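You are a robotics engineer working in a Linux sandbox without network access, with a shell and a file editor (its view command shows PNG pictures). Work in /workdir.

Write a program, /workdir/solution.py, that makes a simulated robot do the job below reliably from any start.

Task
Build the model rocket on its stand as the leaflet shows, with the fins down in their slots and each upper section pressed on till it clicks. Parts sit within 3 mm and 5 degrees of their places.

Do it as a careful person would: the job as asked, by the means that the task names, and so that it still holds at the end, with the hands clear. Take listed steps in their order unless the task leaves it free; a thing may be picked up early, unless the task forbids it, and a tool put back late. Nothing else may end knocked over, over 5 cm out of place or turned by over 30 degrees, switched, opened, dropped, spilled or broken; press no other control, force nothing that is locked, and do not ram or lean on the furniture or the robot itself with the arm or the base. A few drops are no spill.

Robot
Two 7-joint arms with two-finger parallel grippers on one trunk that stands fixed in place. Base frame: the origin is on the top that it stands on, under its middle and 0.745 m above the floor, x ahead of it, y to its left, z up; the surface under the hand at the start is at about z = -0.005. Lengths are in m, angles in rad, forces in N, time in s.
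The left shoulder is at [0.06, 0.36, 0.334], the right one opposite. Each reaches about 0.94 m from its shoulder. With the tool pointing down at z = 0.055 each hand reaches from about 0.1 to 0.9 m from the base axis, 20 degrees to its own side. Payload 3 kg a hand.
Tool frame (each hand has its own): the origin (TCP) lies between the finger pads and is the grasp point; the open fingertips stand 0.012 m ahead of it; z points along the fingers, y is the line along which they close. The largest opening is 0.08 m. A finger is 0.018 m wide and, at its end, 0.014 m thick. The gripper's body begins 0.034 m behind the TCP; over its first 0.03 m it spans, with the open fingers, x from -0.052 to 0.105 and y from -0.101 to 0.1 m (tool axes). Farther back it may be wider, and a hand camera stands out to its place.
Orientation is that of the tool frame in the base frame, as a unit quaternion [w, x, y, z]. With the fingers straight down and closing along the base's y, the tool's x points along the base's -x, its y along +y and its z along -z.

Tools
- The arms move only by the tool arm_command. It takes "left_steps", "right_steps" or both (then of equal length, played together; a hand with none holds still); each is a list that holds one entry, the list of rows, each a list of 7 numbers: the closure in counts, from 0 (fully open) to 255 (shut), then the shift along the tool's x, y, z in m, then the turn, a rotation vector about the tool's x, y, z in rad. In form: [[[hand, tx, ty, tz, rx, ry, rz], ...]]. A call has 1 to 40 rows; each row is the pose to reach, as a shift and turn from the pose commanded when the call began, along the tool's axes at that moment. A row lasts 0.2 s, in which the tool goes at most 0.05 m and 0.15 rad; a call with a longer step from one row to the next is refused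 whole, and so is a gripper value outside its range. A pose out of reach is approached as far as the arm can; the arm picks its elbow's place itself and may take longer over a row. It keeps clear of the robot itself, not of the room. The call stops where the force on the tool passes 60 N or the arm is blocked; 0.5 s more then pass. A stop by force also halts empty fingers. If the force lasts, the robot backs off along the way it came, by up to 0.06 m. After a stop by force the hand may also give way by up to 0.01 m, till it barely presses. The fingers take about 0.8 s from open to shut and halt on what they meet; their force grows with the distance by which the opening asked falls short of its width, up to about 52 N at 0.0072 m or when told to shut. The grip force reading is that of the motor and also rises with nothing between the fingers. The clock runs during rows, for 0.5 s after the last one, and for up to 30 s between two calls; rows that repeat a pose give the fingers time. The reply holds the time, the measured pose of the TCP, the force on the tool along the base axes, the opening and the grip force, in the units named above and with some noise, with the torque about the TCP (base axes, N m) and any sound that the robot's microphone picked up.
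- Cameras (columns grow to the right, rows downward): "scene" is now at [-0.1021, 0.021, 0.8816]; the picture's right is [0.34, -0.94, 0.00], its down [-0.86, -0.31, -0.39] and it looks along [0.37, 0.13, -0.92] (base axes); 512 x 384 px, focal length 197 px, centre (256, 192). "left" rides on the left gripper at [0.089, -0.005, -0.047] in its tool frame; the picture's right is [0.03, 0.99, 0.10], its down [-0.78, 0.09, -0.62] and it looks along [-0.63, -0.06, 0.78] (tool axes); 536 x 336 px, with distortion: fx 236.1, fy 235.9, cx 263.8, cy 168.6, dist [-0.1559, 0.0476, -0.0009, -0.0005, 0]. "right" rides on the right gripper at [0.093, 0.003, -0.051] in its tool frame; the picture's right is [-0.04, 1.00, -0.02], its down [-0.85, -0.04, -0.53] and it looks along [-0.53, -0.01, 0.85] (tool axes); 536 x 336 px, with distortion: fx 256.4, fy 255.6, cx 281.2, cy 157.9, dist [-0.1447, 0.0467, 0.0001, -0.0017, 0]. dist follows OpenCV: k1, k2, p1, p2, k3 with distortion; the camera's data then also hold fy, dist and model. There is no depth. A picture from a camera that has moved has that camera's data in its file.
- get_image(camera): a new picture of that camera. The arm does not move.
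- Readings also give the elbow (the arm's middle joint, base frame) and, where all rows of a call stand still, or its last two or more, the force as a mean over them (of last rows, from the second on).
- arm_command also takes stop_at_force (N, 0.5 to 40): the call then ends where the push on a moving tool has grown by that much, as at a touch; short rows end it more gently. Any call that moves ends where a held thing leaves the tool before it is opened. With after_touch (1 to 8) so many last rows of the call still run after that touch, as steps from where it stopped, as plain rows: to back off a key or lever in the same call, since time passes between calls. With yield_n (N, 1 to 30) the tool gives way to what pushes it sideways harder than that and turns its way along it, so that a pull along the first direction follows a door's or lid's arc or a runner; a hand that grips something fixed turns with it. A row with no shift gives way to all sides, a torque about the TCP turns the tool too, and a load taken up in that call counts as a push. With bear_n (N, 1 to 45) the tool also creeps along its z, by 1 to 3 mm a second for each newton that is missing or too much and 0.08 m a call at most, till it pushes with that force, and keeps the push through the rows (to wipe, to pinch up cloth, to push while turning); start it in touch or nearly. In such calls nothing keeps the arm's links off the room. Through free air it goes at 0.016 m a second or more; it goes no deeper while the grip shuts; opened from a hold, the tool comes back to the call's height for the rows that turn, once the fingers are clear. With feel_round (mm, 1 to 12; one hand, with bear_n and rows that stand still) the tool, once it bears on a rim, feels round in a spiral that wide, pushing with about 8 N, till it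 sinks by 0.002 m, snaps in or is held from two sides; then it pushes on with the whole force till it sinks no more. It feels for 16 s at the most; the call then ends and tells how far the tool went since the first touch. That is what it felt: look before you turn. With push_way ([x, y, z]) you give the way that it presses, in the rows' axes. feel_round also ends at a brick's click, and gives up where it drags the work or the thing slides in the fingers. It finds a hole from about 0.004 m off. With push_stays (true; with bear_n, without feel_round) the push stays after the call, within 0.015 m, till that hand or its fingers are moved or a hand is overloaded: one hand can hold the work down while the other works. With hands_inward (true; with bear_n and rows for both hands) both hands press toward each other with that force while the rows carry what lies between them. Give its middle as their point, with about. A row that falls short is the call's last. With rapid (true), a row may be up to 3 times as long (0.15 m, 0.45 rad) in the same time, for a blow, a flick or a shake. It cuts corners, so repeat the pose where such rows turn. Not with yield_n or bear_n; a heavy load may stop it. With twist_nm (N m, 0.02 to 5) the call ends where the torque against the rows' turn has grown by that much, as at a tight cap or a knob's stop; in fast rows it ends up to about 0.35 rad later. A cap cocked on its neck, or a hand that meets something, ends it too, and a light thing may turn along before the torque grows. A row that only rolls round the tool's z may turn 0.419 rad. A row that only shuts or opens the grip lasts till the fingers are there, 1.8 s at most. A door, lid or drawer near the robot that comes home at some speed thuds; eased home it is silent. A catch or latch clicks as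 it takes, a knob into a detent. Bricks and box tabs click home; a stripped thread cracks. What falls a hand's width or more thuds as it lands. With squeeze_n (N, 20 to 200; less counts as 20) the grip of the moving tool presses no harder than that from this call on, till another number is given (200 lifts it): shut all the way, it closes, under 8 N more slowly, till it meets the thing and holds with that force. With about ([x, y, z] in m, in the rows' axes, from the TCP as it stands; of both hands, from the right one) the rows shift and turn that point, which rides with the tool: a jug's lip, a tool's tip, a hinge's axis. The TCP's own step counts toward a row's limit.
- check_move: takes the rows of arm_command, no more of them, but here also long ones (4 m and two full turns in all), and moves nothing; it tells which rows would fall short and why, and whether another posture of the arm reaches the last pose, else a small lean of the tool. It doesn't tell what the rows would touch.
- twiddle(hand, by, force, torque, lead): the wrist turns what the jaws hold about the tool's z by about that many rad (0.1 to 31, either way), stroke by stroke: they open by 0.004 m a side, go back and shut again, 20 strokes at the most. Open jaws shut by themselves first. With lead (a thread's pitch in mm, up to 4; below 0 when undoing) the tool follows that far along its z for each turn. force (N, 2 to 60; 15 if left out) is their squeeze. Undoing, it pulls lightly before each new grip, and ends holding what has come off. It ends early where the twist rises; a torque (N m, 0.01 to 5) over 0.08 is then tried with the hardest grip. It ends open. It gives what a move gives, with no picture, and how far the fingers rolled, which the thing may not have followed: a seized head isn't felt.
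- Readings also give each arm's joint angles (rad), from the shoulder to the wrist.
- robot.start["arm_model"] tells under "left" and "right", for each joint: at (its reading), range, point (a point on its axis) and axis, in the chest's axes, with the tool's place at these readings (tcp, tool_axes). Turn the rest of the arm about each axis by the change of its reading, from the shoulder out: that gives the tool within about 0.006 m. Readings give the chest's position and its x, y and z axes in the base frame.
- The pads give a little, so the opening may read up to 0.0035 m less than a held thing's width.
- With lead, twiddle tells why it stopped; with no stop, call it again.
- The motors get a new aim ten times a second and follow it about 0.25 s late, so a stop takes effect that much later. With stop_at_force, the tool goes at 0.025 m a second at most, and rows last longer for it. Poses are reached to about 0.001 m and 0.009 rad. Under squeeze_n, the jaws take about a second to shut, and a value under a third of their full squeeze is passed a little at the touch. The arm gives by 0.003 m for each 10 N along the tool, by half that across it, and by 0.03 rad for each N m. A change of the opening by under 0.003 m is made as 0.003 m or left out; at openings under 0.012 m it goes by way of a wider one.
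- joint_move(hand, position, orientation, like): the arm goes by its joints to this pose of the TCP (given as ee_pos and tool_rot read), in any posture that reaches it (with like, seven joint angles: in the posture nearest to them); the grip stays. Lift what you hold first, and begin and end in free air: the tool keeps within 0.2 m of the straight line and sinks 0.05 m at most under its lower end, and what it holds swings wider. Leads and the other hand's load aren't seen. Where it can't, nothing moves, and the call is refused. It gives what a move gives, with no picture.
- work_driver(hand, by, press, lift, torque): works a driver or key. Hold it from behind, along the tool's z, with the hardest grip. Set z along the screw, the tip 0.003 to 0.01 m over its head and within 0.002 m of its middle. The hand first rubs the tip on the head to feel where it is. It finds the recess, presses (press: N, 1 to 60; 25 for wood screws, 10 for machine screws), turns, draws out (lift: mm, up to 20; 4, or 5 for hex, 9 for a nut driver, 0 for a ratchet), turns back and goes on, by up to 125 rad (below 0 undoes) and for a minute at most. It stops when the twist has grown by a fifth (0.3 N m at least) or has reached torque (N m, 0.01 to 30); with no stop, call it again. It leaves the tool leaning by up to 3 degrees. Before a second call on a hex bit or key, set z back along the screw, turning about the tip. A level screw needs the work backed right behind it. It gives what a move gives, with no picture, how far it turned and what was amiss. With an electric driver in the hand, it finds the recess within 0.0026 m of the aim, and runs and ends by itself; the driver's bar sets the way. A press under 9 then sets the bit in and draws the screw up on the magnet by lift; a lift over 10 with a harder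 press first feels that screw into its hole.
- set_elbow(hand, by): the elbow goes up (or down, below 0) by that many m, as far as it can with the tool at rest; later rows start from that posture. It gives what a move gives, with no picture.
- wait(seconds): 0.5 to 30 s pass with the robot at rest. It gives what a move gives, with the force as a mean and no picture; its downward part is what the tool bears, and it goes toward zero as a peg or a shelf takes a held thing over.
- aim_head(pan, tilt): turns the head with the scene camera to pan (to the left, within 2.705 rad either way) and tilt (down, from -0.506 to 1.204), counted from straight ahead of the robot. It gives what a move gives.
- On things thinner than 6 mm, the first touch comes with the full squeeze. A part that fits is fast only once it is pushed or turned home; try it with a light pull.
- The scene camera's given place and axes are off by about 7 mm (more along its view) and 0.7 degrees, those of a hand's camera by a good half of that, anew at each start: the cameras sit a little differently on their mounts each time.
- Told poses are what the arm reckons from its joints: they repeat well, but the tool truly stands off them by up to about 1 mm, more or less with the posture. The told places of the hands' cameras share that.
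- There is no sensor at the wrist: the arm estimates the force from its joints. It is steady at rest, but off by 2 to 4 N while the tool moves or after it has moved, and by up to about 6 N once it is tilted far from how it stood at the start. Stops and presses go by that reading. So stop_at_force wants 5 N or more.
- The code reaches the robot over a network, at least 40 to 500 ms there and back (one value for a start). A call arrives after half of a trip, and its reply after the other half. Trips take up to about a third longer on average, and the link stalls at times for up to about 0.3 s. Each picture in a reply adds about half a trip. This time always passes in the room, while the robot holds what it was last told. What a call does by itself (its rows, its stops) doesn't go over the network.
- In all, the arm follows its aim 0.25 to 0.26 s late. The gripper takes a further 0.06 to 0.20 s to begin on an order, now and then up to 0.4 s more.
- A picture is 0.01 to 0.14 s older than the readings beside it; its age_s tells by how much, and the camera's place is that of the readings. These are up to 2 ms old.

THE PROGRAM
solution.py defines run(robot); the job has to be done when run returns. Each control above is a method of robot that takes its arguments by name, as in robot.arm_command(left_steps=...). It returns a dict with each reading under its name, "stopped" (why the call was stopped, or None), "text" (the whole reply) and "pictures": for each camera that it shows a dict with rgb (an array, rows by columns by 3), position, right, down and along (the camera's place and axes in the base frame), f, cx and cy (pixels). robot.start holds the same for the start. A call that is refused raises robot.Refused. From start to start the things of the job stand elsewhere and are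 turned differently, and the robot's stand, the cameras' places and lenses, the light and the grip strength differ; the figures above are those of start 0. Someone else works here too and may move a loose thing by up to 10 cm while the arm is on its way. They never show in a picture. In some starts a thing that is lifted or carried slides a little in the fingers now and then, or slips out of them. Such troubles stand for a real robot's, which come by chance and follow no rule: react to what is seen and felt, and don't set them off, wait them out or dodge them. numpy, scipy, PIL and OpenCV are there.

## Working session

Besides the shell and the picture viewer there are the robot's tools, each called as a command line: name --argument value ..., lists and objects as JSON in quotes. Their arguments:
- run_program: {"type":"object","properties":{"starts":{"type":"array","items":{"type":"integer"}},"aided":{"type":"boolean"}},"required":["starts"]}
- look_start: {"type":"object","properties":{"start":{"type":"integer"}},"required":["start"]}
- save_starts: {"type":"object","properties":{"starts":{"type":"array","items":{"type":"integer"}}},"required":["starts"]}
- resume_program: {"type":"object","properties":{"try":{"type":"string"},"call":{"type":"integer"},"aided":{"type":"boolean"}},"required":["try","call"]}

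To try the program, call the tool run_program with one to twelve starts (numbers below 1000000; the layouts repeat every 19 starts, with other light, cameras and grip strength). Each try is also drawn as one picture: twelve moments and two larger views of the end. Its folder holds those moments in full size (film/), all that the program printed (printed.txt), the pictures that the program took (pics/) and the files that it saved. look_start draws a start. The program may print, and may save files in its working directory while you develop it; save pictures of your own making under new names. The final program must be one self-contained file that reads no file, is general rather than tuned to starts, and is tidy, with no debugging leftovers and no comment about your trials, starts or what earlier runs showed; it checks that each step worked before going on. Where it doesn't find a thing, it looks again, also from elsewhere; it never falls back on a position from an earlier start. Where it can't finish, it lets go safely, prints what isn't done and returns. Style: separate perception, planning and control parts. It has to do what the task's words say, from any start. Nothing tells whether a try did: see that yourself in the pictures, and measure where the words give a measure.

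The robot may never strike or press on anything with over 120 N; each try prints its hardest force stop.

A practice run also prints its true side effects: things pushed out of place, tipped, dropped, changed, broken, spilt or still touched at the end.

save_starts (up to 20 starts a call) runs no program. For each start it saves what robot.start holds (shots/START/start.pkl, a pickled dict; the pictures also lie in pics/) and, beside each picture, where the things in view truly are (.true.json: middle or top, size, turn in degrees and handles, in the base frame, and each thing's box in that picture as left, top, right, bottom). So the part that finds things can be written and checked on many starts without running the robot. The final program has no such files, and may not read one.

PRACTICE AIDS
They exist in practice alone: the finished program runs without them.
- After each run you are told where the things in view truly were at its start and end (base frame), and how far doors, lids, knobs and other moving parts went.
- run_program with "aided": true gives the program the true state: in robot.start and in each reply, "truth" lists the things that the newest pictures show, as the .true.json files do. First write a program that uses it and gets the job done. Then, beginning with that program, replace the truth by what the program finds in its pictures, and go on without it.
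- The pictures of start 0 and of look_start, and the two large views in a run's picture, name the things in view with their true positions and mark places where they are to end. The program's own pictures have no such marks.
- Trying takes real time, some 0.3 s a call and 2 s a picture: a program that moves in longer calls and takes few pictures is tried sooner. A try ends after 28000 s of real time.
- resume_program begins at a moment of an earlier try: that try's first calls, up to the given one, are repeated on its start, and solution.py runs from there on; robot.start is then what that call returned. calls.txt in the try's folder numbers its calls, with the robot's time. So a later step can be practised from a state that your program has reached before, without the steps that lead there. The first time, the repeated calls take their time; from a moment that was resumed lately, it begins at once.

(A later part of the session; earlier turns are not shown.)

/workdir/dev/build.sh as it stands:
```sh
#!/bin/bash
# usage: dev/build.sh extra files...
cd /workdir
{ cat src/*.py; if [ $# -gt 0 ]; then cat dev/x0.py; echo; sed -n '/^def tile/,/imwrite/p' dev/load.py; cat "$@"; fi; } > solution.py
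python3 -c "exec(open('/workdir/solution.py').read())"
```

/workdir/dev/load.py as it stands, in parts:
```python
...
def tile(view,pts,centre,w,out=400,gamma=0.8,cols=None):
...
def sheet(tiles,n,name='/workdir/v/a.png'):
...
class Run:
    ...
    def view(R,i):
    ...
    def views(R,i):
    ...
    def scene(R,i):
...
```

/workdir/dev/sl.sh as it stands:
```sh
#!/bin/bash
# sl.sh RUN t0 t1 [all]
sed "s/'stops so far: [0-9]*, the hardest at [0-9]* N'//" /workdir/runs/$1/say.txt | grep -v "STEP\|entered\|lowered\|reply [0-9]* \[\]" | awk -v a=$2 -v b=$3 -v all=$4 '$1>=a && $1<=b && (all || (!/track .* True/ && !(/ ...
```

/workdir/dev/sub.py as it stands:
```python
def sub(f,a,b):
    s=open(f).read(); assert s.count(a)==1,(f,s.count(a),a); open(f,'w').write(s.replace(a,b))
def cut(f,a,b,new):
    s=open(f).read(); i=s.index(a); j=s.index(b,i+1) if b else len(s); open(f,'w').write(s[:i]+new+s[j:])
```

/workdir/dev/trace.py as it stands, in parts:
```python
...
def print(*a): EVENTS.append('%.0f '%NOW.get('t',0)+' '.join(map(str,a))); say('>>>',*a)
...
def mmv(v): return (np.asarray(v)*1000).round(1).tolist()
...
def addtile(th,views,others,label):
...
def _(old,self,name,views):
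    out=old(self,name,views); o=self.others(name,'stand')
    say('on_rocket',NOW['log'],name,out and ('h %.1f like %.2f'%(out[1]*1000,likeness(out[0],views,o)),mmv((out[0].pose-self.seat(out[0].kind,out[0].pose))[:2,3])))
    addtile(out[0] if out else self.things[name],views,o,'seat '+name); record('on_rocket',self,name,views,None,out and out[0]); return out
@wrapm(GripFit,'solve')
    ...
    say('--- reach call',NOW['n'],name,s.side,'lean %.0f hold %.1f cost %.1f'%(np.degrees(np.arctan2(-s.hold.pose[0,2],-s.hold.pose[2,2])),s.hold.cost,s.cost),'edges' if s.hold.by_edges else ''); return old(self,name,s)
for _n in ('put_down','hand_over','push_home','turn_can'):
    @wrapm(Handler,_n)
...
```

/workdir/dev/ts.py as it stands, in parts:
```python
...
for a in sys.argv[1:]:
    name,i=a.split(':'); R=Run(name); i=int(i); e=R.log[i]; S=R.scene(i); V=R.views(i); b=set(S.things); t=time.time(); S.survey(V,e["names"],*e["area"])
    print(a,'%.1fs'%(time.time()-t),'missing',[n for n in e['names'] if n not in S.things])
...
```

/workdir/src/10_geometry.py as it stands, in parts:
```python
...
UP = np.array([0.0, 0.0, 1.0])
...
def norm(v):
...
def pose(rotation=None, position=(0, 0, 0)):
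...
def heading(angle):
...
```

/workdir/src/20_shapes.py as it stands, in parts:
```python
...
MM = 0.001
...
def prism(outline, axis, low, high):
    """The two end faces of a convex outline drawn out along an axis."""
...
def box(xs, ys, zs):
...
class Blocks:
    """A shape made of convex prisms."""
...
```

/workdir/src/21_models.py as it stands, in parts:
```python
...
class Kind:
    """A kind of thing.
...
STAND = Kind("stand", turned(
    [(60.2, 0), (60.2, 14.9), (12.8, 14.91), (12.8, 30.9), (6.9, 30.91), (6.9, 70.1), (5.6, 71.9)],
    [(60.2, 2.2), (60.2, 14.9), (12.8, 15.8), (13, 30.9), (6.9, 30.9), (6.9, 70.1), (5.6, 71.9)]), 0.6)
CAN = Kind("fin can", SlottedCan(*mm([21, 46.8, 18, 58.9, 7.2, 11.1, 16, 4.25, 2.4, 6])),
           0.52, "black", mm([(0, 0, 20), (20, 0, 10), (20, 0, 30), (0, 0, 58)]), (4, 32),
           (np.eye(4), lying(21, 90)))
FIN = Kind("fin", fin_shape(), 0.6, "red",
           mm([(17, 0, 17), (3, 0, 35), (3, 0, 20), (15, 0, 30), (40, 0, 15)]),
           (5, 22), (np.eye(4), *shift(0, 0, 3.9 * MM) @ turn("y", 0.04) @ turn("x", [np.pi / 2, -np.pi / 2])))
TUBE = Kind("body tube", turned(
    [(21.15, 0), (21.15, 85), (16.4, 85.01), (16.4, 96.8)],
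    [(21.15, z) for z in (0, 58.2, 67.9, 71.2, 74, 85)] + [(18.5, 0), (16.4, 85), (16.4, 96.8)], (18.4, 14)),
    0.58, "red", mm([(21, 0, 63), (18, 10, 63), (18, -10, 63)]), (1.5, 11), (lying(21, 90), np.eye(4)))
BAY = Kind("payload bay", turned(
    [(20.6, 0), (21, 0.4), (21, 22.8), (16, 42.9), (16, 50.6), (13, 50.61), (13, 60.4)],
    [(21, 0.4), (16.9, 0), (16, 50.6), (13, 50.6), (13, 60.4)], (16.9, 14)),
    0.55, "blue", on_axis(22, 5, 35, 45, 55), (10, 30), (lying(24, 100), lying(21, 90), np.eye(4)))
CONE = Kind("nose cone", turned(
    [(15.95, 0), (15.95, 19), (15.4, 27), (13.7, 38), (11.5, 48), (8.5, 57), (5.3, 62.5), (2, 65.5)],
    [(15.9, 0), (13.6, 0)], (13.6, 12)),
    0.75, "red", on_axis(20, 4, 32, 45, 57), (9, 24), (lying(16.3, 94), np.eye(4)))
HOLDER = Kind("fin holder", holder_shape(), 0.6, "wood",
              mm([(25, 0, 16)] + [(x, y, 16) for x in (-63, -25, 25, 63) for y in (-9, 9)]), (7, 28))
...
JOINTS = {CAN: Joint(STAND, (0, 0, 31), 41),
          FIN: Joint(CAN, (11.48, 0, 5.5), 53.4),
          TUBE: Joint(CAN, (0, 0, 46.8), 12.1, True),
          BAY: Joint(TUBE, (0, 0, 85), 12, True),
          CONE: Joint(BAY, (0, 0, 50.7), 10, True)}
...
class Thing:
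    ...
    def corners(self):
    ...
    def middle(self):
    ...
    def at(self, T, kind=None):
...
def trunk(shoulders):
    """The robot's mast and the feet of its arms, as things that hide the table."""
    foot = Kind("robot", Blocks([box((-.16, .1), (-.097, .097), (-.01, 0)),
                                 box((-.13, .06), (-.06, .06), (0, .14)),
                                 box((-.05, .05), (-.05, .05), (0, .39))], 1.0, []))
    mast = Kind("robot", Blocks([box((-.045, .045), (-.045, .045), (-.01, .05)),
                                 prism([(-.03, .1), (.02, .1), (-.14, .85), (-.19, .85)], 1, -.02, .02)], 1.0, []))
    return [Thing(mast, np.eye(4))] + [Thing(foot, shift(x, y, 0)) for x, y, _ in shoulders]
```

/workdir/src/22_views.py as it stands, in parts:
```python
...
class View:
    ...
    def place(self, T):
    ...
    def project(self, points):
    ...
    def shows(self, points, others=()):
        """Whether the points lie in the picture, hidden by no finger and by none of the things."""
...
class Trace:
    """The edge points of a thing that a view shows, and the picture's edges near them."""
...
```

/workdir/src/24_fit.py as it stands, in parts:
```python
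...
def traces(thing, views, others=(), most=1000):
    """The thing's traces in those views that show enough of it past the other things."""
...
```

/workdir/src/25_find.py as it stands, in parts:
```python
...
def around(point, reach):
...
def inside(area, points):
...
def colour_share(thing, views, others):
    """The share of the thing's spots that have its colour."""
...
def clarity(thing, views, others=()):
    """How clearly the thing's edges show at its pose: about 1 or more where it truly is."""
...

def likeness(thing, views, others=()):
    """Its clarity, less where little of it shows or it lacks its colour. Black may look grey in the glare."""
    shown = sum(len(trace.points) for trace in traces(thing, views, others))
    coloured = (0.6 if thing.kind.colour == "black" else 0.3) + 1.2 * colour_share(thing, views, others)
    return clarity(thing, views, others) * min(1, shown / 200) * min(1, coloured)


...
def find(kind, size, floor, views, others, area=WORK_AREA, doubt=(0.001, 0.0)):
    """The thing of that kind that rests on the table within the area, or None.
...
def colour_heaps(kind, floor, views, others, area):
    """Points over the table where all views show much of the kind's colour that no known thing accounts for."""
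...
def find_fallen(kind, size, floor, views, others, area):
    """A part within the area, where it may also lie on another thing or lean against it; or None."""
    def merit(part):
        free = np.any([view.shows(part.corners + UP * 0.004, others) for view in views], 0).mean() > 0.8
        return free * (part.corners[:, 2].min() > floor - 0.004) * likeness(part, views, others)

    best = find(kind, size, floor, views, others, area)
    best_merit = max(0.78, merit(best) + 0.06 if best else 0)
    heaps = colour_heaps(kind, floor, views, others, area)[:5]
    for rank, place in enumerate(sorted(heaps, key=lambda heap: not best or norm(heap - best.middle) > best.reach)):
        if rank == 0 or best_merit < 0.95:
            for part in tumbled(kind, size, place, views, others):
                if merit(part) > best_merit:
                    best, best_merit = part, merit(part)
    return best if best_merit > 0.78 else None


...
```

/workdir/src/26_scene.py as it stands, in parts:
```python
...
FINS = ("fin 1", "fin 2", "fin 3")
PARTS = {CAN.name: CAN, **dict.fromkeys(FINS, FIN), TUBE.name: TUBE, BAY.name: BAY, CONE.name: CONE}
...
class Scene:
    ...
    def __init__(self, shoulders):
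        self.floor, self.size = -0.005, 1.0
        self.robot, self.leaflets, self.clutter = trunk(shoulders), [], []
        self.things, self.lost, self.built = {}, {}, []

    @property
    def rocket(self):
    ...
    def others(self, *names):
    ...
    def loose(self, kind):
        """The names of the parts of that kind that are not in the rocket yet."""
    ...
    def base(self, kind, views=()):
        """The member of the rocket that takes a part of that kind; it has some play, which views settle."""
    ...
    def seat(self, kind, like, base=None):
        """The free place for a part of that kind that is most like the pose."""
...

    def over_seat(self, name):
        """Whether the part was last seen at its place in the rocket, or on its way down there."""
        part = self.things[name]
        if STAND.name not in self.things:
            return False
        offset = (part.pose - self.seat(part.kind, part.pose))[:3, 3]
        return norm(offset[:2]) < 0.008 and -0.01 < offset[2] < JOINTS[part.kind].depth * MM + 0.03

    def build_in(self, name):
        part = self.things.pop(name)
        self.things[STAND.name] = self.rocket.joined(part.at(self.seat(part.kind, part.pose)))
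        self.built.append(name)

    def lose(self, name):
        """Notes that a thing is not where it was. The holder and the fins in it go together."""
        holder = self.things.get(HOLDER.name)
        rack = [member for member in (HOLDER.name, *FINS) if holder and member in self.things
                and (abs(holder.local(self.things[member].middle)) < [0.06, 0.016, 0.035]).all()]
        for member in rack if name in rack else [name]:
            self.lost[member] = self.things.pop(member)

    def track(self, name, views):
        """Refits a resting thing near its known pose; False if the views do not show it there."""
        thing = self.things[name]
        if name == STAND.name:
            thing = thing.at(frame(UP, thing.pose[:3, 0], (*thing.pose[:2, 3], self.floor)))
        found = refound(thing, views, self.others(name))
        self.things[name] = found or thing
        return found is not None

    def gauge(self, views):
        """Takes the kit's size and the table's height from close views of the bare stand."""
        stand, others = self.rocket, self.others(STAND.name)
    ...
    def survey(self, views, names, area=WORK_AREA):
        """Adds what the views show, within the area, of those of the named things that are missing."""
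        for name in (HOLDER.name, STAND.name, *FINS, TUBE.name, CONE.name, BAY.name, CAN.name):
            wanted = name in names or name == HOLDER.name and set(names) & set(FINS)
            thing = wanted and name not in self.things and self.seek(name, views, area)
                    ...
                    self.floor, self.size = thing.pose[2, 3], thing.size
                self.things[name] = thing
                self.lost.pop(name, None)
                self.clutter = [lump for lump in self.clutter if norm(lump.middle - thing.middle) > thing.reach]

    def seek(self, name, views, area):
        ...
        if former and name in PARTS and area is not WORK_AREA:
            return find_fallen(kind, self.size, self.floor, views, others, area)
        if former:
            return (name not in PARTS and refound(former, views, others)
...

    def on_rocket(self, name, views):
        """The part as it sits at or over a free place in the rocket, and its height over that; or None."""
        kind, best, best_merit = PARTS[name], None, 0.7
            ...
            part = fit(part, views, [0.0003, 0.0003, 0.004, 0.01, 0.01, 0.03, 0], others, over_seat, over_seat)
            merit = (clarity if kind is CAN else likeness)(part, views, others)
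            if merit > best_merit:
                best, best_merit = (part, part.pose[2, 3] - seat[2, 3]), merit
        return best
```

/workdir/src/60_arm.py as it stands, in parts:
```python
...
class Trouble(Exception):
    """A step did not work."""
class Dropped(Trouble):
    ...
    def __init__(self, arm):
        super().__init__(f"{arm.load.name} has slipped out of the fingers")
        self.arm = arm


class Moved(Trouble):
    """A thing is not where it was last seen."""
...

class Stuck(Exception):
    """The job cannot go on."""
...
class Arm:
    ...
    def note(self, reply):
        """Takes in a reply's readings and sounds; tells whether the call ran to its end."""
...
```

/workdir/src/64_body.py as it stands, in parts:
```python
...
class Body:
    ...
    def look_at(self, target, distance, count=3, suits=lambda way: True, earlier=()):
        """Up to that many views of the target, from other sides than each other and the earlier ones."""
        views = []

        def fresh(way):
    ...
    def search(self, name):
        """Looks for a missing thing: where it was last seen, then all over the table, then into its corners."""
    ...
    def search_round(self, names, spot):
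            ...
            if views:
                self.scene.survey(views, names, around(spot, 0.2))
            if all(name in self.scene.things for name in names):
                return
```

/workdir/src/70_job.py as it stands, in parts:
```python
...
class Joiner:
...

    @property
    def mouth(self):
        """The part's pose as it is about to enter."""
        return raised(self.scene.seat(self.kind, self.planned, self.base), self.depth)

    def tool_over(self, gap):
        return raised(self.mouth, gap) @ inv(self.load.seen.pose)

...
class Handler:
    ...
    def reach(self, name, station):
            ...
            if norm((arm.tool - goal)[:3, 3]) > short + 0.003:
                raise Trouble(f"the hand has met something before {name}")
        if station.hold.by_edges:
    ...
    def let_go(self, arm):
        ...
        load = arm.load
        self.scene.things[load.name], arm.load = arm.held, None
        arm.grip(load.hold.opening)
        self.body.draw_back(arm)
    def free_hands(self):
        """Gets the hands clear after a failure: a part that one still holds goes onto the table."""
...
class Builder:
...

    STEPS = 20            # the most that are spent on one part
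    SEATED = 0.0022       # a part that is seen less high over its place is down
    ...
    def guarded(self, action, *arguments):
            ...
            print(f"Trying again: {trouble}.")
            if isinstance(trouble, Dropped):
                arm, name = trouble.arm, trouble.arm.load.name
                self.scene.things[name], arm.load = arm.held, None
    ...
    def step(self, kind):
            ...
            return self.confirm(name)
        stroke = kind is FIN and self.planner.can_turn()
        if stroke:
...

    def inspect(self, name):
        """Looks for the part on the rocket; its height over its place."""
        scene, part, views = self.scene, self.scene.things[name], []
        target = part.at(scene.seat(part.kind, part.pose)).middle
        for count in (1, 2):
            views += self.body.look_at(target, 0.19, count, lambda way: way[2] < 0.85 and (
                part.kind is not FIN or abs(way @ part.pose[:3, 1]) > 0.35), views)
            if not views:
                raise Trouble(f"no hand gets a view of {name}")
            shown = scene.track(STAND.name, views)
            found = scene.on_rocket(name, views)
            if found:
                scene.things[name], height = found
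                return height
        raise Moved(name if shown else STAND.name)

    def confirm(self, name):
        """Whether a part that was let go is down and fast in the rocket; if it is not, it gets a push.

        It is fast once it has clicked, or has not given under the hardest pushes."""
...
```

View /workdir/v/a.png

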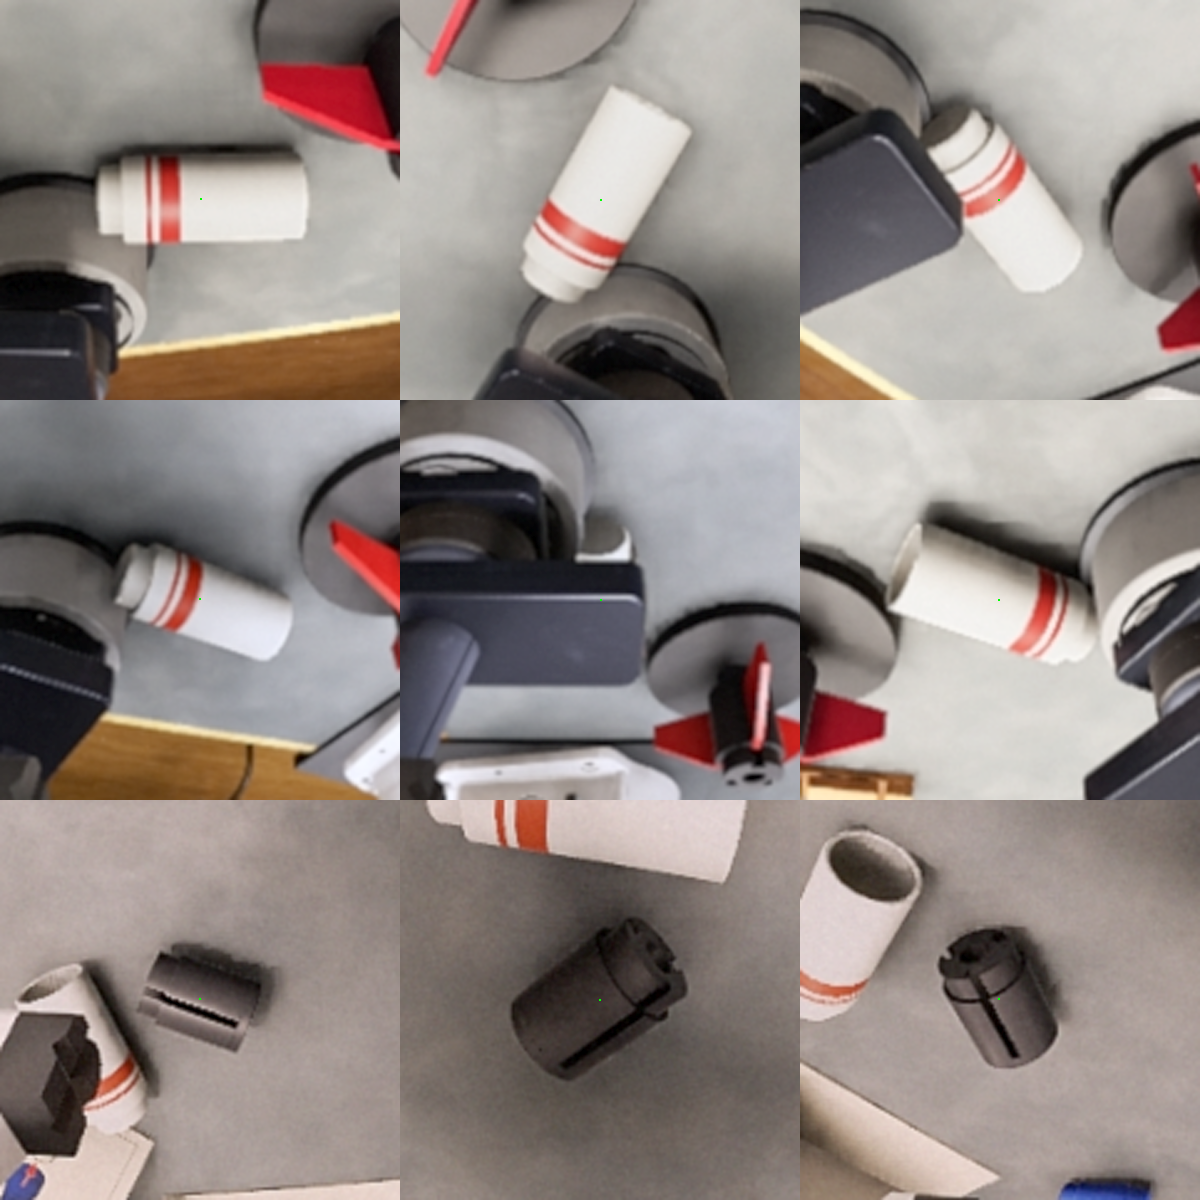

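```bash
cd /workdir && cat > /tmp/a.py <<'E'
exec(open('/workdir/dev/load.py').read())
_ex=examine
def examine(model,anchor,place,*a):
    for m,t in _ex(model,anchor,place,*a):
        if norm(place-c)<.05: print('   ex',place.round(3),'%.2f'%m,t.middle.round(3),t.pose[:3,2].round(2))
        yield m,t
for name,i,K,c in (('021_start29',82,TUBE,[0.058,-0.075,0.015]),('021_start28',8,CAN,[0.355,0.087,0.012])):
    R=Run(name); e=R.log[i]; S=R.scene(i); V=R.views(i); o=S.others()
    b=find(K,S.size,S.floor,V,o,*e['area']); print(name,b and (b.middle,likeness(b,V,o),np.any([v.shows(b.corners+UP*.004,o) for v in V],0).mean(),len(b.corners)))
    print(colour_heaps(K,S.floor,V,o,*e['area'])[:6].round(3))
E
python /tmp/a.py; sed -n '/^def on_axis/,/^LEAFLET/p' src/21_models.py; sed -n '/    def shows/,/^$/p' src/22_views.py
```

```text
   ex [ 0.061 -0.06   0.036] 1.16 [ 0.058 -0.075  0.014] [-0.04  1.    0.  ]
   ex [ 0.061 -0.06   0.036] 0.18 [ 0.056 -0.03   0.014] [ 0.04 -1.   -0.  ]
021_start29 (array([ 0.058, -0.075,  0.014]), np.float64(1.1553882624329435), np.float64(0.7604166666666666), 96)
[[ 0.069 -0.059  0.025]
 [ 0.044 -0.059  0.02 ]
 [ 0.064 -0.059 -0.   ]
 [ 0.074 -0.059  0.05 ]
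 [ 0.049 -0.059  0.045]
 [ 0.029 -0.059 -0.   ]]
   ex [0.343 0.075 0.012] 0.51 [0.351 0.087 0.013] [-0.36  0.93 -0.  ]
   ex [0.343 0.075 0.012] 0.55 [0.354 0.088 0.013] [-0.49  0.87  0.  ]
   ex [0.343 0.075 0.012] 0.60 [0.355 0.087 0.011] [ 0.73 -0.68 -0.  ]
   ex [0.362 0.087 0.012] 0.51 [0.351 0.087 0.013] [-0.36  0.93 -0.  ]
   ex [0.362 0.087 0.012] 0.69 [0.349 0.096 0.012] [-0.61  0.79 -0.  ]
   ex [0.362 0.087 0.012] 0.93 [0.356 0.087 0.012] [ 0.61 -0.79  0.  ]
   ex [0.361 0.056 0.012] 0.53 [0.344 0.078 0.011] [-0.33  0.94 -0.  ]
   ex [0.361 0.056 0.012] 0.48 [0.354 0.087 0.014] [-0.52  0.86  0.  ]
021_start28 (array([0.356, 0.087, 0.012]), np.float64(0.9304435540321848), np.float64(0.71875), 96)
[[ 0.349  0.083 -0.002]
 [ 0.339  0.073  0.023]
 [ 0.334  0.103  0.003]
 [ 0.364  0.068  0.018]
 [ 0.364  0.103 -0.002]
 [ 0.049 -0.002  0.053]]
def on_axis(*heights):
    return mm([(0, 0, z) for z in heights])


STAND = Kind("stand", turned(
    [(60.2, 0), (60.2, 14.9), (12.8, 14.91), (12.8, 30.9), (6.9, 30.91), (6.9, 70.1), (5.6, 71.9)],
    [(60.2, 2.2), (60.2, 14.9), (12.8, 15.8), (13, 30.9), (6.9, 30.9), (6.9, 70.1), (5.6, 71.9)]), 0.6)
CAN = Kind("fin can", SlottedCan(*mm([21, 46.8, 18, 58.9, 7.2, 11.1, 16, 4.25, 2.4, 6])),
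           0.52, "black", mm([(0, 0, 20), (20, 0, 10), (20, 0, 30), (0, 0, 58)]), (4, 32),
           (np.eye(4), lying(21, 90)))
FIN = Kind("fin", fin_shape(), 0.6, "red",
           mm([(17, 0, 17), (3, 0, 35), (3, 0, 20), (15, 0, 30), (40, 0, 15)]),
           (5, 22), (np.eye(4), *shift(0, 0, 3.9 * MM) @ turn("y", 0.04) @ turn("x", [np.pi / 2, -np.pi / 2])))
TUBE = Kind("body tube", turned(
    [(21.15, 0), (21.15, 85), (16.4, 85.01), (16.4, 96.8)],
    [(21.15, z) for z in (0, 58.2, 67.9, 71.2, 74, 85)] + [(18.5, 0), (16.4, 85), (16.4, 96.8)], (18.4, 14)),
    0.58, "red", mm([(21, 0, 63), (18, 10, 63), (18, -10, 63)]), (1.5, 11), (lying(21, 90), np.eye(4)))
BAY = Kind("payload bay", turned(
    [(20.6, 0), (21, 0.4), (21, 22.8), (16, 42.9), (16, 50.6), (13, 50.61), (13, 60.4)],
    [(21, 0.4), (16.9, 0), (16, 50.6), (13, 50.6), (13, 60.4)], (16.9, 14)),
    0.55, "blue", on_axis(22, 5, 35, 45, 55), (10, 30), (lying(24, 100), lying(21, 90), np.eye(4)))
CONE = Kind("nose cone", turned(
    [(15.95, 0), (15.95, 19), (15.4, 27), (13.7, 38), (11.5, 48), (8.5, 57), (5.3, 62.5), (2, 65.5)],
    [(15.9, 0), (13.6, 0)], (13.6, 12)),
    0.75, "red", on_axis(20, 4, 32, 45, 57), (9, 24), (lying(16.3, 94), np.eye(4)))
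HOLDER = Kind("fin holder", holder_shape(), 0.6, "wood",
              mm([(25, 0, 16)] + [(x, y, 16) for x in (-63, -25, 25, 63) for y in (-9, 9)]), (7, 28))
LEAFLET = Kind("leaflet", easel_shape(), 0.6)
    def shows(self, points, others=()):
        """Whether the points lie in the picture, hidden by no finger and by none of the things."""
        shown = self.frames(points)
        rays = unit(points - self.eye)
        for thing in self.screens + list(others):
            way = thing.middle - self.eye
            near = shown & (way @ way - (rays @ way) ** 2 < (thing.reach + 0.003) ** 2)
            if near.any():
                shown[near] = ~thing.kind.shape.hides(thing.local(points[near]), thing.local(self.eye), 2 * MM)
        return shown
```

```bash
cd /workdir && cat > dev/tu.py <<'E'
# true history of a thing: RUN name
import pickle,sys,numpy as np
f=open(f'/workdir/runs/{sys.argv[1]}/log.pkl','rb'); last={}
try:
    while True:
        k,e=pickle.load(f)
        if k=='views':
            for t in e['truth'] or []:
                if t['name'] in sys.argv[2:] and all(np.abs(np.subtract(t['centre'],c)).max()>.002 for c in last.setdefault(t['name'],[])[-3 if 'fin'==t['name'][-3:] else -1:]): last[t['name']].append(t['centre']); print(round(e['t']),t['name'],t['centre'],t['yaw'],t['tilt'])
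except EOFError: pass
E
python dev/tu.py 021_start29 'body tube'; python dev/tu.py 021_start28 'fin can' 'nose cone' 'body tube'; python dev/tu.py 021_start33 'nose cone' 'body tube' 'fin can'; dev/sl.sh 021_start33 0 450
```

```text
3 body tube [0.122, 0.097, 0.015] 67.0 90
777 body tube [0.123, 0.097, 0.076] 157.0 90
792 body tube [0.076, 0.061, 0.015] 178.0 90
824 body tube [0.086, 0.003, 0.015] 4.0 90
909 body tube [0.07, -0.049, 0.015] 11.0 90
994 body tube [0.058, -0.075, 0.015] 2.0 90
3 fin can [0.085, -0.081, 0.02] -14.0 0
3 body tube [0.392, 0.092, 0.012] 79.0 90
3 nose cone [0.283, -0.043, 0.005] -131.0 94
103 fin can [0.085, -0.081, 0.08] -14.0 0
118 fin can [0.355, 0.087, 0.012] 38.0 90
118 body tube [0.43, 0.085, 0.012] -11.0 90
118 nose cone [0.291, -0.09, 0.005] 30.0 94
325 fin can [0.355, 0.036, 0.011] 68.0 90
399 fin can [0.245, 0.05, 0.011] 88.0 90
449 fin can [0.245, 0.049, 0.071] 88.0 90
458 fin can [0.119, 0.166, 0.131] -80.0 1
461 fin can [0.118, 0.166, 0.107] -80.0 0
464 fin can [0.119, 0.166, 0.094] -80.0 0
485 fin can [0.118, 0.166, 0.05] -80.0 0
3 fin can [0.176, 0.18, 0.028] -123.0 0
3 body tube [0.28, 0.234, 0.019] 111.0 90
3 nose cone [0.279, 0.322, 0.012] -155.0 94
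112 fin can [0.176, 0.179, 0.087] -123.0 0
129 fin can [0.348, 0.2, 0.019] -142.0 90
129 body tube [0.367, 0.305, 0.019] -139.0 90
129 nose cone [0.268, 0.343, 0.012] 122.0 94
189 fin can [0.348, 0.2, 0.079] -142.0 90
198 fin can [0.176, 0.175, 0.061] 89.0 91
218 fin can [0.177, 0.167, 0.019] 89.0 90
238 fin can [0.176, 0.167, 0.079] 89.0 90
251 fin can [0.202, 0.036, 0.141] 23.0 0
256 fin can [0.202, 0.036, 0.121] 23.0 0
260 fin can [0.201, 0.036, 0.109] 23.0 0
283 fin can [0.201, 0.035, 0.061] 23.0 0
1145 body tube [0.367, 0.305, 0.079] -139.0 90
1162 body tube [0.382, 0.253, 0.019] 103.0 90
1205 body tube [0.382, 0.253, 0.078] 103.0 90
1213 body tube [0.201, 0.036, 0.223] 4.0 0
1219 body tube [0.2, 0.036, 0.162] 4.0 0
1223 body tube [0.201, 0.035, 0.149] 4.0 0
1250 body tube [0.202, 0.035, 0.131] 3.0 0
1454 nose cone [0.268, 0.343, 0.072] 122.0 94
1470 nose cone [0.215, 0.78, -0.728] 172.0 94
  52.2 survey 0 10 {'fin holder': [0.209, -0.139, 0.006], 'stand': [0.201, 0.035, 0.036], 'fin 1': [0.214, -0.186, 0.026], 'fin 2': [0.204, -0.139, 0.026], 'fin 3': [0.19
  89.1 gauge [-0.002  1.058] -> -0.0041 1.0606 [0.202 0.035 0.034]
  89.1 --- reach call 42 fin can right lean 10 hold 0.3 cost 0.6 
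 118.7    DROP fin can [0.22  0.101 0.146]
 120.2    reply 61 ['heard: thud']
 124.0 >>> Trying again: fin can has slipped out of the fingers.
 138.7 survey 6 3 {'fin can': [0.347, 0.2, 0.018]} missing []
 138.7 --- reach call 73 fin can right lean -90 hold 2.7 cost 2.8 
 189.4 --- put_down call 87
 212.3 --- reach call 99 fin can right lean -50 hold 1.4 cost 2.3 
 218.4 >>> Trying again: fin can lies a little otherwise.
 218.4 --- reach call 104 fin can right lean -50 hold 1.4 cost 1.9 
 282.8 on_rocket 21 fin can ('h 0.7 like 0.98', [-0.2, 0.2])
 282.8 --- reach call 143 fin 1 left lean 8 hold 0.0 cost 1.5 
 326.2    DROP fin 1 [ 0.209 -0.143  0.104]
 328.3    reply 168 ['heard: thud']
 332.0 >>> Trying again: fin 1 has slipped out of the fingers.
 346.9 survey 25 3 {'fin 1': [0.261, -0.168, -0.001]} missing []
 346.9 --- reach call 180 fin 2 left lean 8 hold 0.0 cost 1.7 
 388.2    DROP fin 2 [ 0.163 -0.135  0.094]
 393.9 >>> Trying again: fin 2 has slipped out of the fingers.
 417.3 survey 29 3 {'fin 2': [0.091, -0.159, -0.001]} missing []
 417.3 --- reach call 224 fin 3 left lean -2 hold 0.3 cost 3.7 
```

```bash
cd /workdir && sed -n '/^def prism/,/^$/p;/^def box/,/^$/p' src/20_shapes.py && python - <<'E'
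exec(open('dev/sub.py').read())
sub('src/21_models.py','''    mast = Kind("robot", Blocks([box((-.045, .045), (-.045, .045), (-.01, .05)),
''','''    mast = Kind("robot", Blocks([prism([0.05 * heading(i * np.pi / 4)[:2] for i in range(8)], 2, -.01, .05),
                                 box((-.145, .065), (-.027, .027), (.05, .1)),
''')
f='src/25_find.py'
sub(f,'''        free = np.any([view.shows(part.corners + UP * 0.004, others) for view in views], 0).mean() > 0.8
        return free * (part.corners[:, 2].min() > floor - 0.004) * likeness(part, views, others)
''','''        free = np.any([view.shows(part.corners + UP * 0.004, others) for view in views], 0).mean()
        return min(1, free / 0.8) * (part.corners[:, 2].min() > floor - 0.004) * likeness(part, views, others)
''')
sub(f,'if rank == 0 or best_merit < 0.95:','if rank == 0 or best_merit < (1.2 if kind is FIN else 0.95):')
f='src/26_scene.py'
sub(f,'''        self.things, self.lost, self.built = {}, {}, []
''','''        self.things, self.lost, self.built = {}, {}, []
        self.placed = None   # a part that was left in the rocket and is still to be checked
''')
sub(f,'''        self.built.append(name)
''','''        self.built.append(name)
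        self.placed = None
''')
sub(f,'''            self.lost[member] = self.things.pop(member)
''','''            self.lost[member] = self.things.pop(member)
        self.placed = None if name == self.placed else self.placed

    def recheck(self, views, area):
        """Refits the things within the area; returns the names of those that have clearly gone."""
        known = list(self.things)
        for name in known:
            thing = self.things.get(name)
            if thing and name != self.placed and inside(area, thing.middle):
                if points_shown(thing, views, self.others(name)) > 250 and not self.track(name, views):
                    self.lose(name)
        return [name for name in known if name not in self.things]
''')
cut(f,'    def over_seat(','    def build_in(','''    def release(self, name, part):
        """Notes where a part left the hand: that may be at its place in the rocket, or on its way down there."""
        self.things[name] = part
        if STAND.name in self.things:
            offset = (part.pose - self.seat(part.kind, part.pose))[:3, 3]
            if norm(offset[:2]) < 0.008 and -0.01 < offset[2] < JOINTS[part.kind].depth * MM + 0.03:
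                self.placed = name

''')
sub(f,'''        for name in (HOLDER.name, STAND.name, *FINS, TUBE.name, CONE.name, BAY.name, CAN.name):
''','''        order = (HOLDER.name, STAND.name, *FINS, TUBE.name, CONE.name, BAY.name, CAN.name)
        for name in sorted(order, key=lambda name: name in FINS and name in self.lost):
''')
f='src/25_find.py'
sub(f,'''def likeness(''','''def points_shown(thing, views, others=()):
    return sum(len(trace.points) for trace in traces(thing, views, others))


def likeness(''')
sub(f,'''    shown = sum(len(trace.points) for trace in traces(thing, views, others))
    coloured =''','''    coloured =''')
sub(f,'min(1, shown / 200)','min(1, points_shown(thing, views, others) / 200)')
f='src/64_body.py'
sub(f,'''                self.scene.survey(views, names, around(spot, 0.2))
''','''                self.scene.survey(views, names + self.scene.recheck(views, area), area)
''')
sub(f,'''        views = []
        for count in (1, 2) if''','''        views, area = [], around(spot, 0.2)
        for count in (1, 2) if''')
sub('src/60_arm.py','''class Stuck(''','''class Blocked(Trouble):
    """The hand has met something that should not be there."""

    def __init__(self, name):
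        super().__init__(f"the hand has met something before {name}")
        self.name = name


class Stuck(''')
f='src/70_job.py'
sub(f,'raise Trouble(f"the hand has met something before {name}")','raise Blocked(name)')
sub(f,'''        self.scene.things[load.name], arm.load = arm.held, None
''','''        self.scene.release(load.name, arm.held)
        arm.load = None
''')
cut(f,'            if isinstance(trouble, Dropped):\n                arm, name','        stroke = kind is FIN','''            self.learn_from(trouble)
            return False

    def learn_from(self, trouble):
        scene = self.scene
        if isinstance(trouble, Dropped):
            scene.release(trouble.name, trouble.arm.held)
            trouble.arm.load = None
        elif self.station and not isinstance(trouble, (Moved, Shifted)):
            self.planner.failures.append(self.station)
        if isinstance(trouble, Moved) or isinstance(trouble, (Dropped, Blocked)) and trouble.name != scene.placed:
            scene.lose(trouble.name)

    def step(self, kind):
        """Does the next thing toward fitting a part of that kind; True once it is in the rocket."""
        self.handler.free_hands()
        names = self.scene.loose(kind)
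        missing = [name for name in (STAND.name, *names) if name not in self.scene.things]
        if missing:
            self.body.search(missing[0])
            return False
        if self.scene.placed:
            return self.confirm(self.scene.placed)
''')
sub(f,'STEPS = 20 ','STEPS = 26 ')
sub('src/60_arm.py','''        self.arm = arm
''','''        self.arm, self.name = arm, arm.load.name
''')
sub('dev/trace.py',"('put_down','hand_over','push_home','turn_can')","('put_down','hand_over','push_home','turn_can','nudge')")
sub('dev/ts.py','S.survey(V,e["names"],*e["area"])','g=S.recheck(V,*e["area"]) if e["area"] else []; print("gone",g); b=set(S.things); S.survey(V,e["names"]+g,*e["area"])')
E
grep -n "over_seat" src/*.py dev/*.py | cut -c1-120; python dev/ts.py 021_start28:27 021_start29:82 021_start29:84  021_start28:8 021_start31:6 | cut -c1-150; cat dev/tf.py | cut -c1-300
```

```text
def prism(outline, axis, low, high):
    """The two end faces of a convex outline drawn out along an axis."""
    return [np.insert(np.array(outline, float), axis, level, 1) for level in (low, high)]

def box(xs, ys, zs):
    return prism([(xs[0], ys[0]), (xs[1], ys[0]), (xs[1], ys[1]), (xs[0], ys[1])], 2, *zs)

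src/26_scene.py:176:            over_seat = shift((seat - part.pose)[:3, 3] * [1, 1, 0]) @ part.pose
src/26_scene.py:177:            part = fit(part, views, [0.0003, 0.0003, 0.004, 0.01, 0.01, 0.03, 0], others, over_seat,
gone ['nose cone']
021_start28:27 31.6s missing []
fin 3 [ 0.359 -0.168  0.028] [-0.016 -0.006  1.   ] 1.19 [{'name': 'rocket fin', 'centre': [0.335, -0.165, 0.018], 'size': [0.048, 0.007, 0.038], 'yaw
nose cone [ 0.291 -0.09   0.006] [-0.992 -0.1   -0.07 ] 1.08 [{'name': 'nose cone', 'centre': [0.291, -0.09, 0.005], 'size': [0.03, 0.03, 0.062], 'yaw
gone []
021_start29:82 11.3s missing []
body tube [ 0.058 -0.075  0.014] [-0.035  0.999  0.   ] 1.20 [{'name': 'body tube', 'centre': [0.058, -0.075, 0.015], 'size': [0.041, 0.041, 0.096], '
gone []
021_start29:84 9.6s missing []
body tube [ 0.057 -0.076  0.015] [-0.036  0.999 -0.   ] 0.91 [{'name': 'body tube', 'centre': [0.058, -0.075, 0.015], 'size': [0.041, 0.041, 0.096], '
gone ['body tube', 'nose cone']
021_start28:8 28.8s missing []
body tube [0.43  0.085 0.012] [ 0.187  0.982 -0.   ] 1.21 [{'name': 'body tube', 'centre': [0.43, 0.085, 0.012], 'size': [0.04, 0.04, 0.092], 'yaw': -
fin can [0.356 0.087 0.012] [ 0.612 -0.791  0.   ] 0.94 [{'name': 'fin can', 'centre': [0.355, 0.087, 0.012], 'size': [0.04, 0.04, 0.056], 'yaw': 38.0
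nose cone [ 0.292 -0.09   0.006] [-0.992 -0.108 -0.07 ] 1.12 [{'name': 'nose cone', 'centre': [0.291, -0.09, 0.005], 'size': [0.03, 0.03, 0.062], 'yaw
gone ['payload bay']
021_start31:6 14.8s missing []
fin can [0.34  0.273 0.015] [-0.596 -0.803  0.   ] 1.09 [{'name': 'fin can', 'centre': [0.34, 0.273, 0.015], 'size': [0.043, 0.043, 0.061], 'yaw': 143
payload bay [0.261 0.267 0.014] [-0.531 -0.829 -0.174] 1.02 [{'name': 'payload bay', 'centre': [0.261, 0.266, 0.013], 'size': [0.043, 0.043, 0.063], '
# fallen parts: replay of the close searches against the truth
exec(open('/workdir/dev/load.py').read())
TN={'rocket stand':STAND,'fin can':CAN,'body tube':TUBE,'payload bay':BAY,'nose cone':CONE,'fin holder':HOLDER,'rocket fin':FIN}
N=[n for n in sorted(os.listdir('/workdir/runs')) if n[:3]>='019' and os.path.exists(f'/workdir/runs/{n}/log.pkl') and n!='019_start24']
if len(sys.argv)>2: N=[n for n in N if n[:3] in sys.argv[2:]]
for name in N[int(sys.argv[1])::2]:
    R=Run(name)
    for i,e in enumerate(R.log):
        if e['what']!='survey' or not e['area']: continue
        S=R.scene(i); V=R.views(i); want=[n for n in e['names'] if n not in S.things]; before=[m for t in S.things.values() for m in t.members]
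        t0=time.time(); S.survey(V,e['names'],*e['area']); t0=time.time()-t0
        for n in want:
            L={tuple(t['centre']):t for v in V for t in v.truth or [] if TN.get(t['name']) is KIT[n] and inside(e['area'][0],np.array(t['centre'])) and not any(b.kind is KIT[n] and norm(b.middle-t['centre'])<.006 for b in before)}
            th=S.things.get(n)
            if th:
                d=min([norm(th.middle-c) for c in L]+[9]); 
                if d>.003 or t0>20 or likeness(th,V,S.others(n))<.9: print(f'{name}:{i}',n,'%.0fs'%t0,'err %.1f like %.2f'%(d*1000,likeness(th,V,S.others(n))),th.middle.round(3),[(t['centre'],t['tilt']) for t in L.values()] if d>.003 else '',flush=True)
                else: print('ok',flush=True)
            else: print(f'{name}:{i}',n,'%.0fs'%t0,'MISSED' if L else 'absent',[(t['centre'],t['tilt']) for t in L.values()],flush=True)
```

```bash
cd /workdir && cat > /tmp/a.py <<'E'
exec(open('/workdir/dev/load.py').read())
T=[]
R=Run('021_start28'); i=27; e=R.log[i]; S=R.scene(i); V=R.views(i); g=S.recheck(V,*e['area']); S.survey(V,e['names']+g,*e['area']); th=S.things['fin 3']
for v in V: T.append(tile(v,Trace(v,th,S.others('fin 3')).pixels,v.project(th.middle),120,400))
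print([(t['centre'],t['yaw'],t['tilt']) for t in V[0].truth if t['name']=='rocket fin'])
R=Run('021_start29'); i=74; S=R.scene(i); V=R.views(i); th,h=S.on_rocket('fin 1',V); o=S.others('fin 1','stand')+S.rocket.members
for v in V: T.append(tile(v,Trace(v,th,o).pixels,v.project(th.middle),200,400)); print(likeness(th,[v],o),clarity(th,[v],o),colour_share(th,[v],o),points_shown(th,[v],o))
print(likeness(th,V,o))
sheet(T,3)
E
python /tmp/a.py
```

```text
[([0.303, -0.129, 0.018], 42.0, 0), ([0.335, -0.165, 0.018], 42.0, 0), ([0.359, -0.168, 0.027], 41.0, 0)]
0.4781469053572461 1.494209079241394 1.0 64
0.978129689811833 1.5650075036989328 1.0 125
0.44371769605537226 1.3652852186319147 1.0 65
1.496058497027127
```

View /workdir/v/a.png

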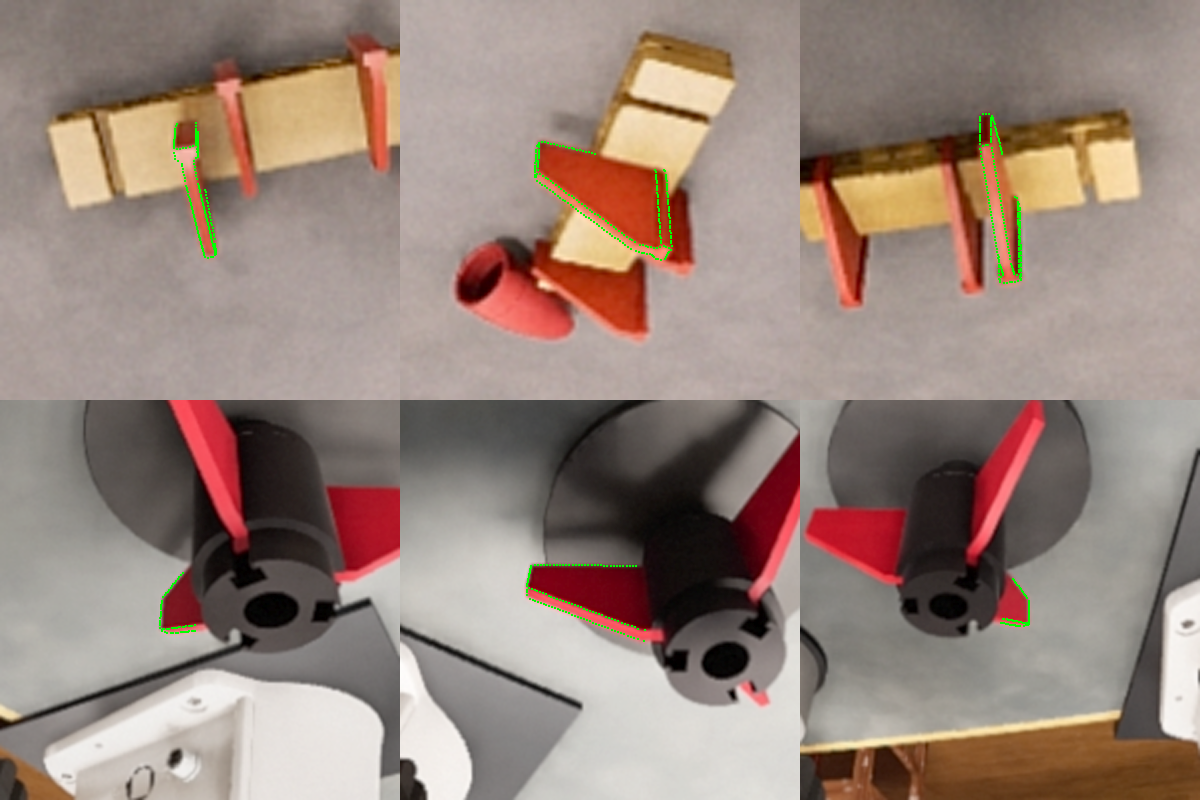

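```bash
cd /workdir && python - <<'E'
exec(open('dev/sub.py').read())
f='src/25_find.py'
sub(f,'def likeness(thing, views, others=()):','def likeness(thing, views, others=(), enough=200):')
sub(f,'points_shown(thing, views, others) / 200)','points_shown(thing, views, others) / enough)')
f='src/26_scene.py'
sub(f,'merit = (clarity if kind is CAN else likeness)(part, views, others)','merit = clarity(part, views, others) if kind is CAN else likeness(part, views, others, 100)')
sub(f,'''    def release(self, name, part):
        """Notes where a part left the hand: that may be at its place in the rocket, or on its way down there."""
        self.things[name] = part
        if STAND.name in self.things:
            offset = (part.pose - self.seat(part.kind, part.pose))[:3, 3]
            if norm(offset[:2]) < 0.008 and -0.01 < offset[2] < JOINTS[part.kind].depth * MM + 0.03:
''','''    def note(self, name, thing):
        """Notes where a thing is. The part that is due may be at its place in the rocket, or on its way down."""
        self.things[name] = thing
        self.lost.pop(name, None)
        if STAND.name in self.things and thing.kind is self.due:
            offset = (thing.pose - self.seat(thing.kind, thing.pose))[:3, 3]
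            if norm(offset[:2]) < 0.008 and -0.01 < offset[2] < JOINTS[thing.kind].depth * MM + 0.03:
''')
sub(f,'''                self.things[name] = thing
                self.lost.pop(name, None)
''','''                self.note(name, thing)
''')
sub(f,'''    @property
    def yard(self):''','''    @property
    def due(self):
        """The kind of part that goes in next."""
        return list(PARTS.values())[len(self.built)]

    @property
    def yard(self):''')
sub(f,'''            return find_fallen(kind, self.size, self.floor, views, others, area)
''','''            may_sit = kind is self.due and STAND.name in self.things and inside(area, self.rocket.middle)
            return (find_fallen(kind, self.size, self.floor, views, others, area)
                    or may_sit and self.on_rocket(name, views))
''')
sub(f,'''in the rocket, and its height over that; or None."""''','''in the rocket, or None."""''')
sub(f,'best, best_merit = (part, part.pose[2, 3] - seat[2, 3]), merit','best, best_merit = part, merit')
f='src/70_job.py'
sub(f,'self.scene.release(','self.scene.note(')
sub(f,'            scene.release(','            scene.note(')
cut(f,'    def inspect(','    def confirm(','''    def inspect(self, name):
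        """Looks for the part on the rocket; its height over its place."""
        scene, part, views = self.scene, self.scene.things[name], []
        target = part.at(scene.seat(part.kind, part.pose)).middle

        def suits(way):
            outward, sideways = way @ part.pose[:3, :2]
            return way[2] < 0.85 and (part.kind is not FIN or abs(sideways) > 0.35 and outward > -behind)

        for count, behind in ((1, 0.2), (2, 1.0)):
            views += self.body.look_at(target, 0.19, count, suits, views)
            shown = views and scene.track(STAND.name, views)
            found = views and scene.on_rocket(name, views)
            if found:
                scene.things[name] = found
                return (found.pose - scene.seat(part.kind, found.pose, scene.base(part.kind, views)))[2, 3]
        raise Moved(name if shown else STAND.name) if views else Trouble(f"no hand gets a view of {name}")

''')
sub('dev/trace.py',"""out and ('h %.1f like %.2f'%(out[1]*1000,likeness(out[0],views,o)),mmv((out[0].pose-self.seat(out[0].kind,out[0].pose))[:2,3])))""","""out and ('like %.2f'%likeness(out,views,o+self.rocket.members*(out.kind is FIN),100),mmv((out.pose-self.seat(out.kind,out.pose,self.base(out.kind,views)))[:3,3])))""")
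sub('dev/trace.py',"addtile(out[0] if out else","addtile(out if out else")
sub('dev/trace.py',"None,out and out[0]); return out","None,out); return out")
E
dev/build.sh dev/trace.py
```

```text
(no output)
```

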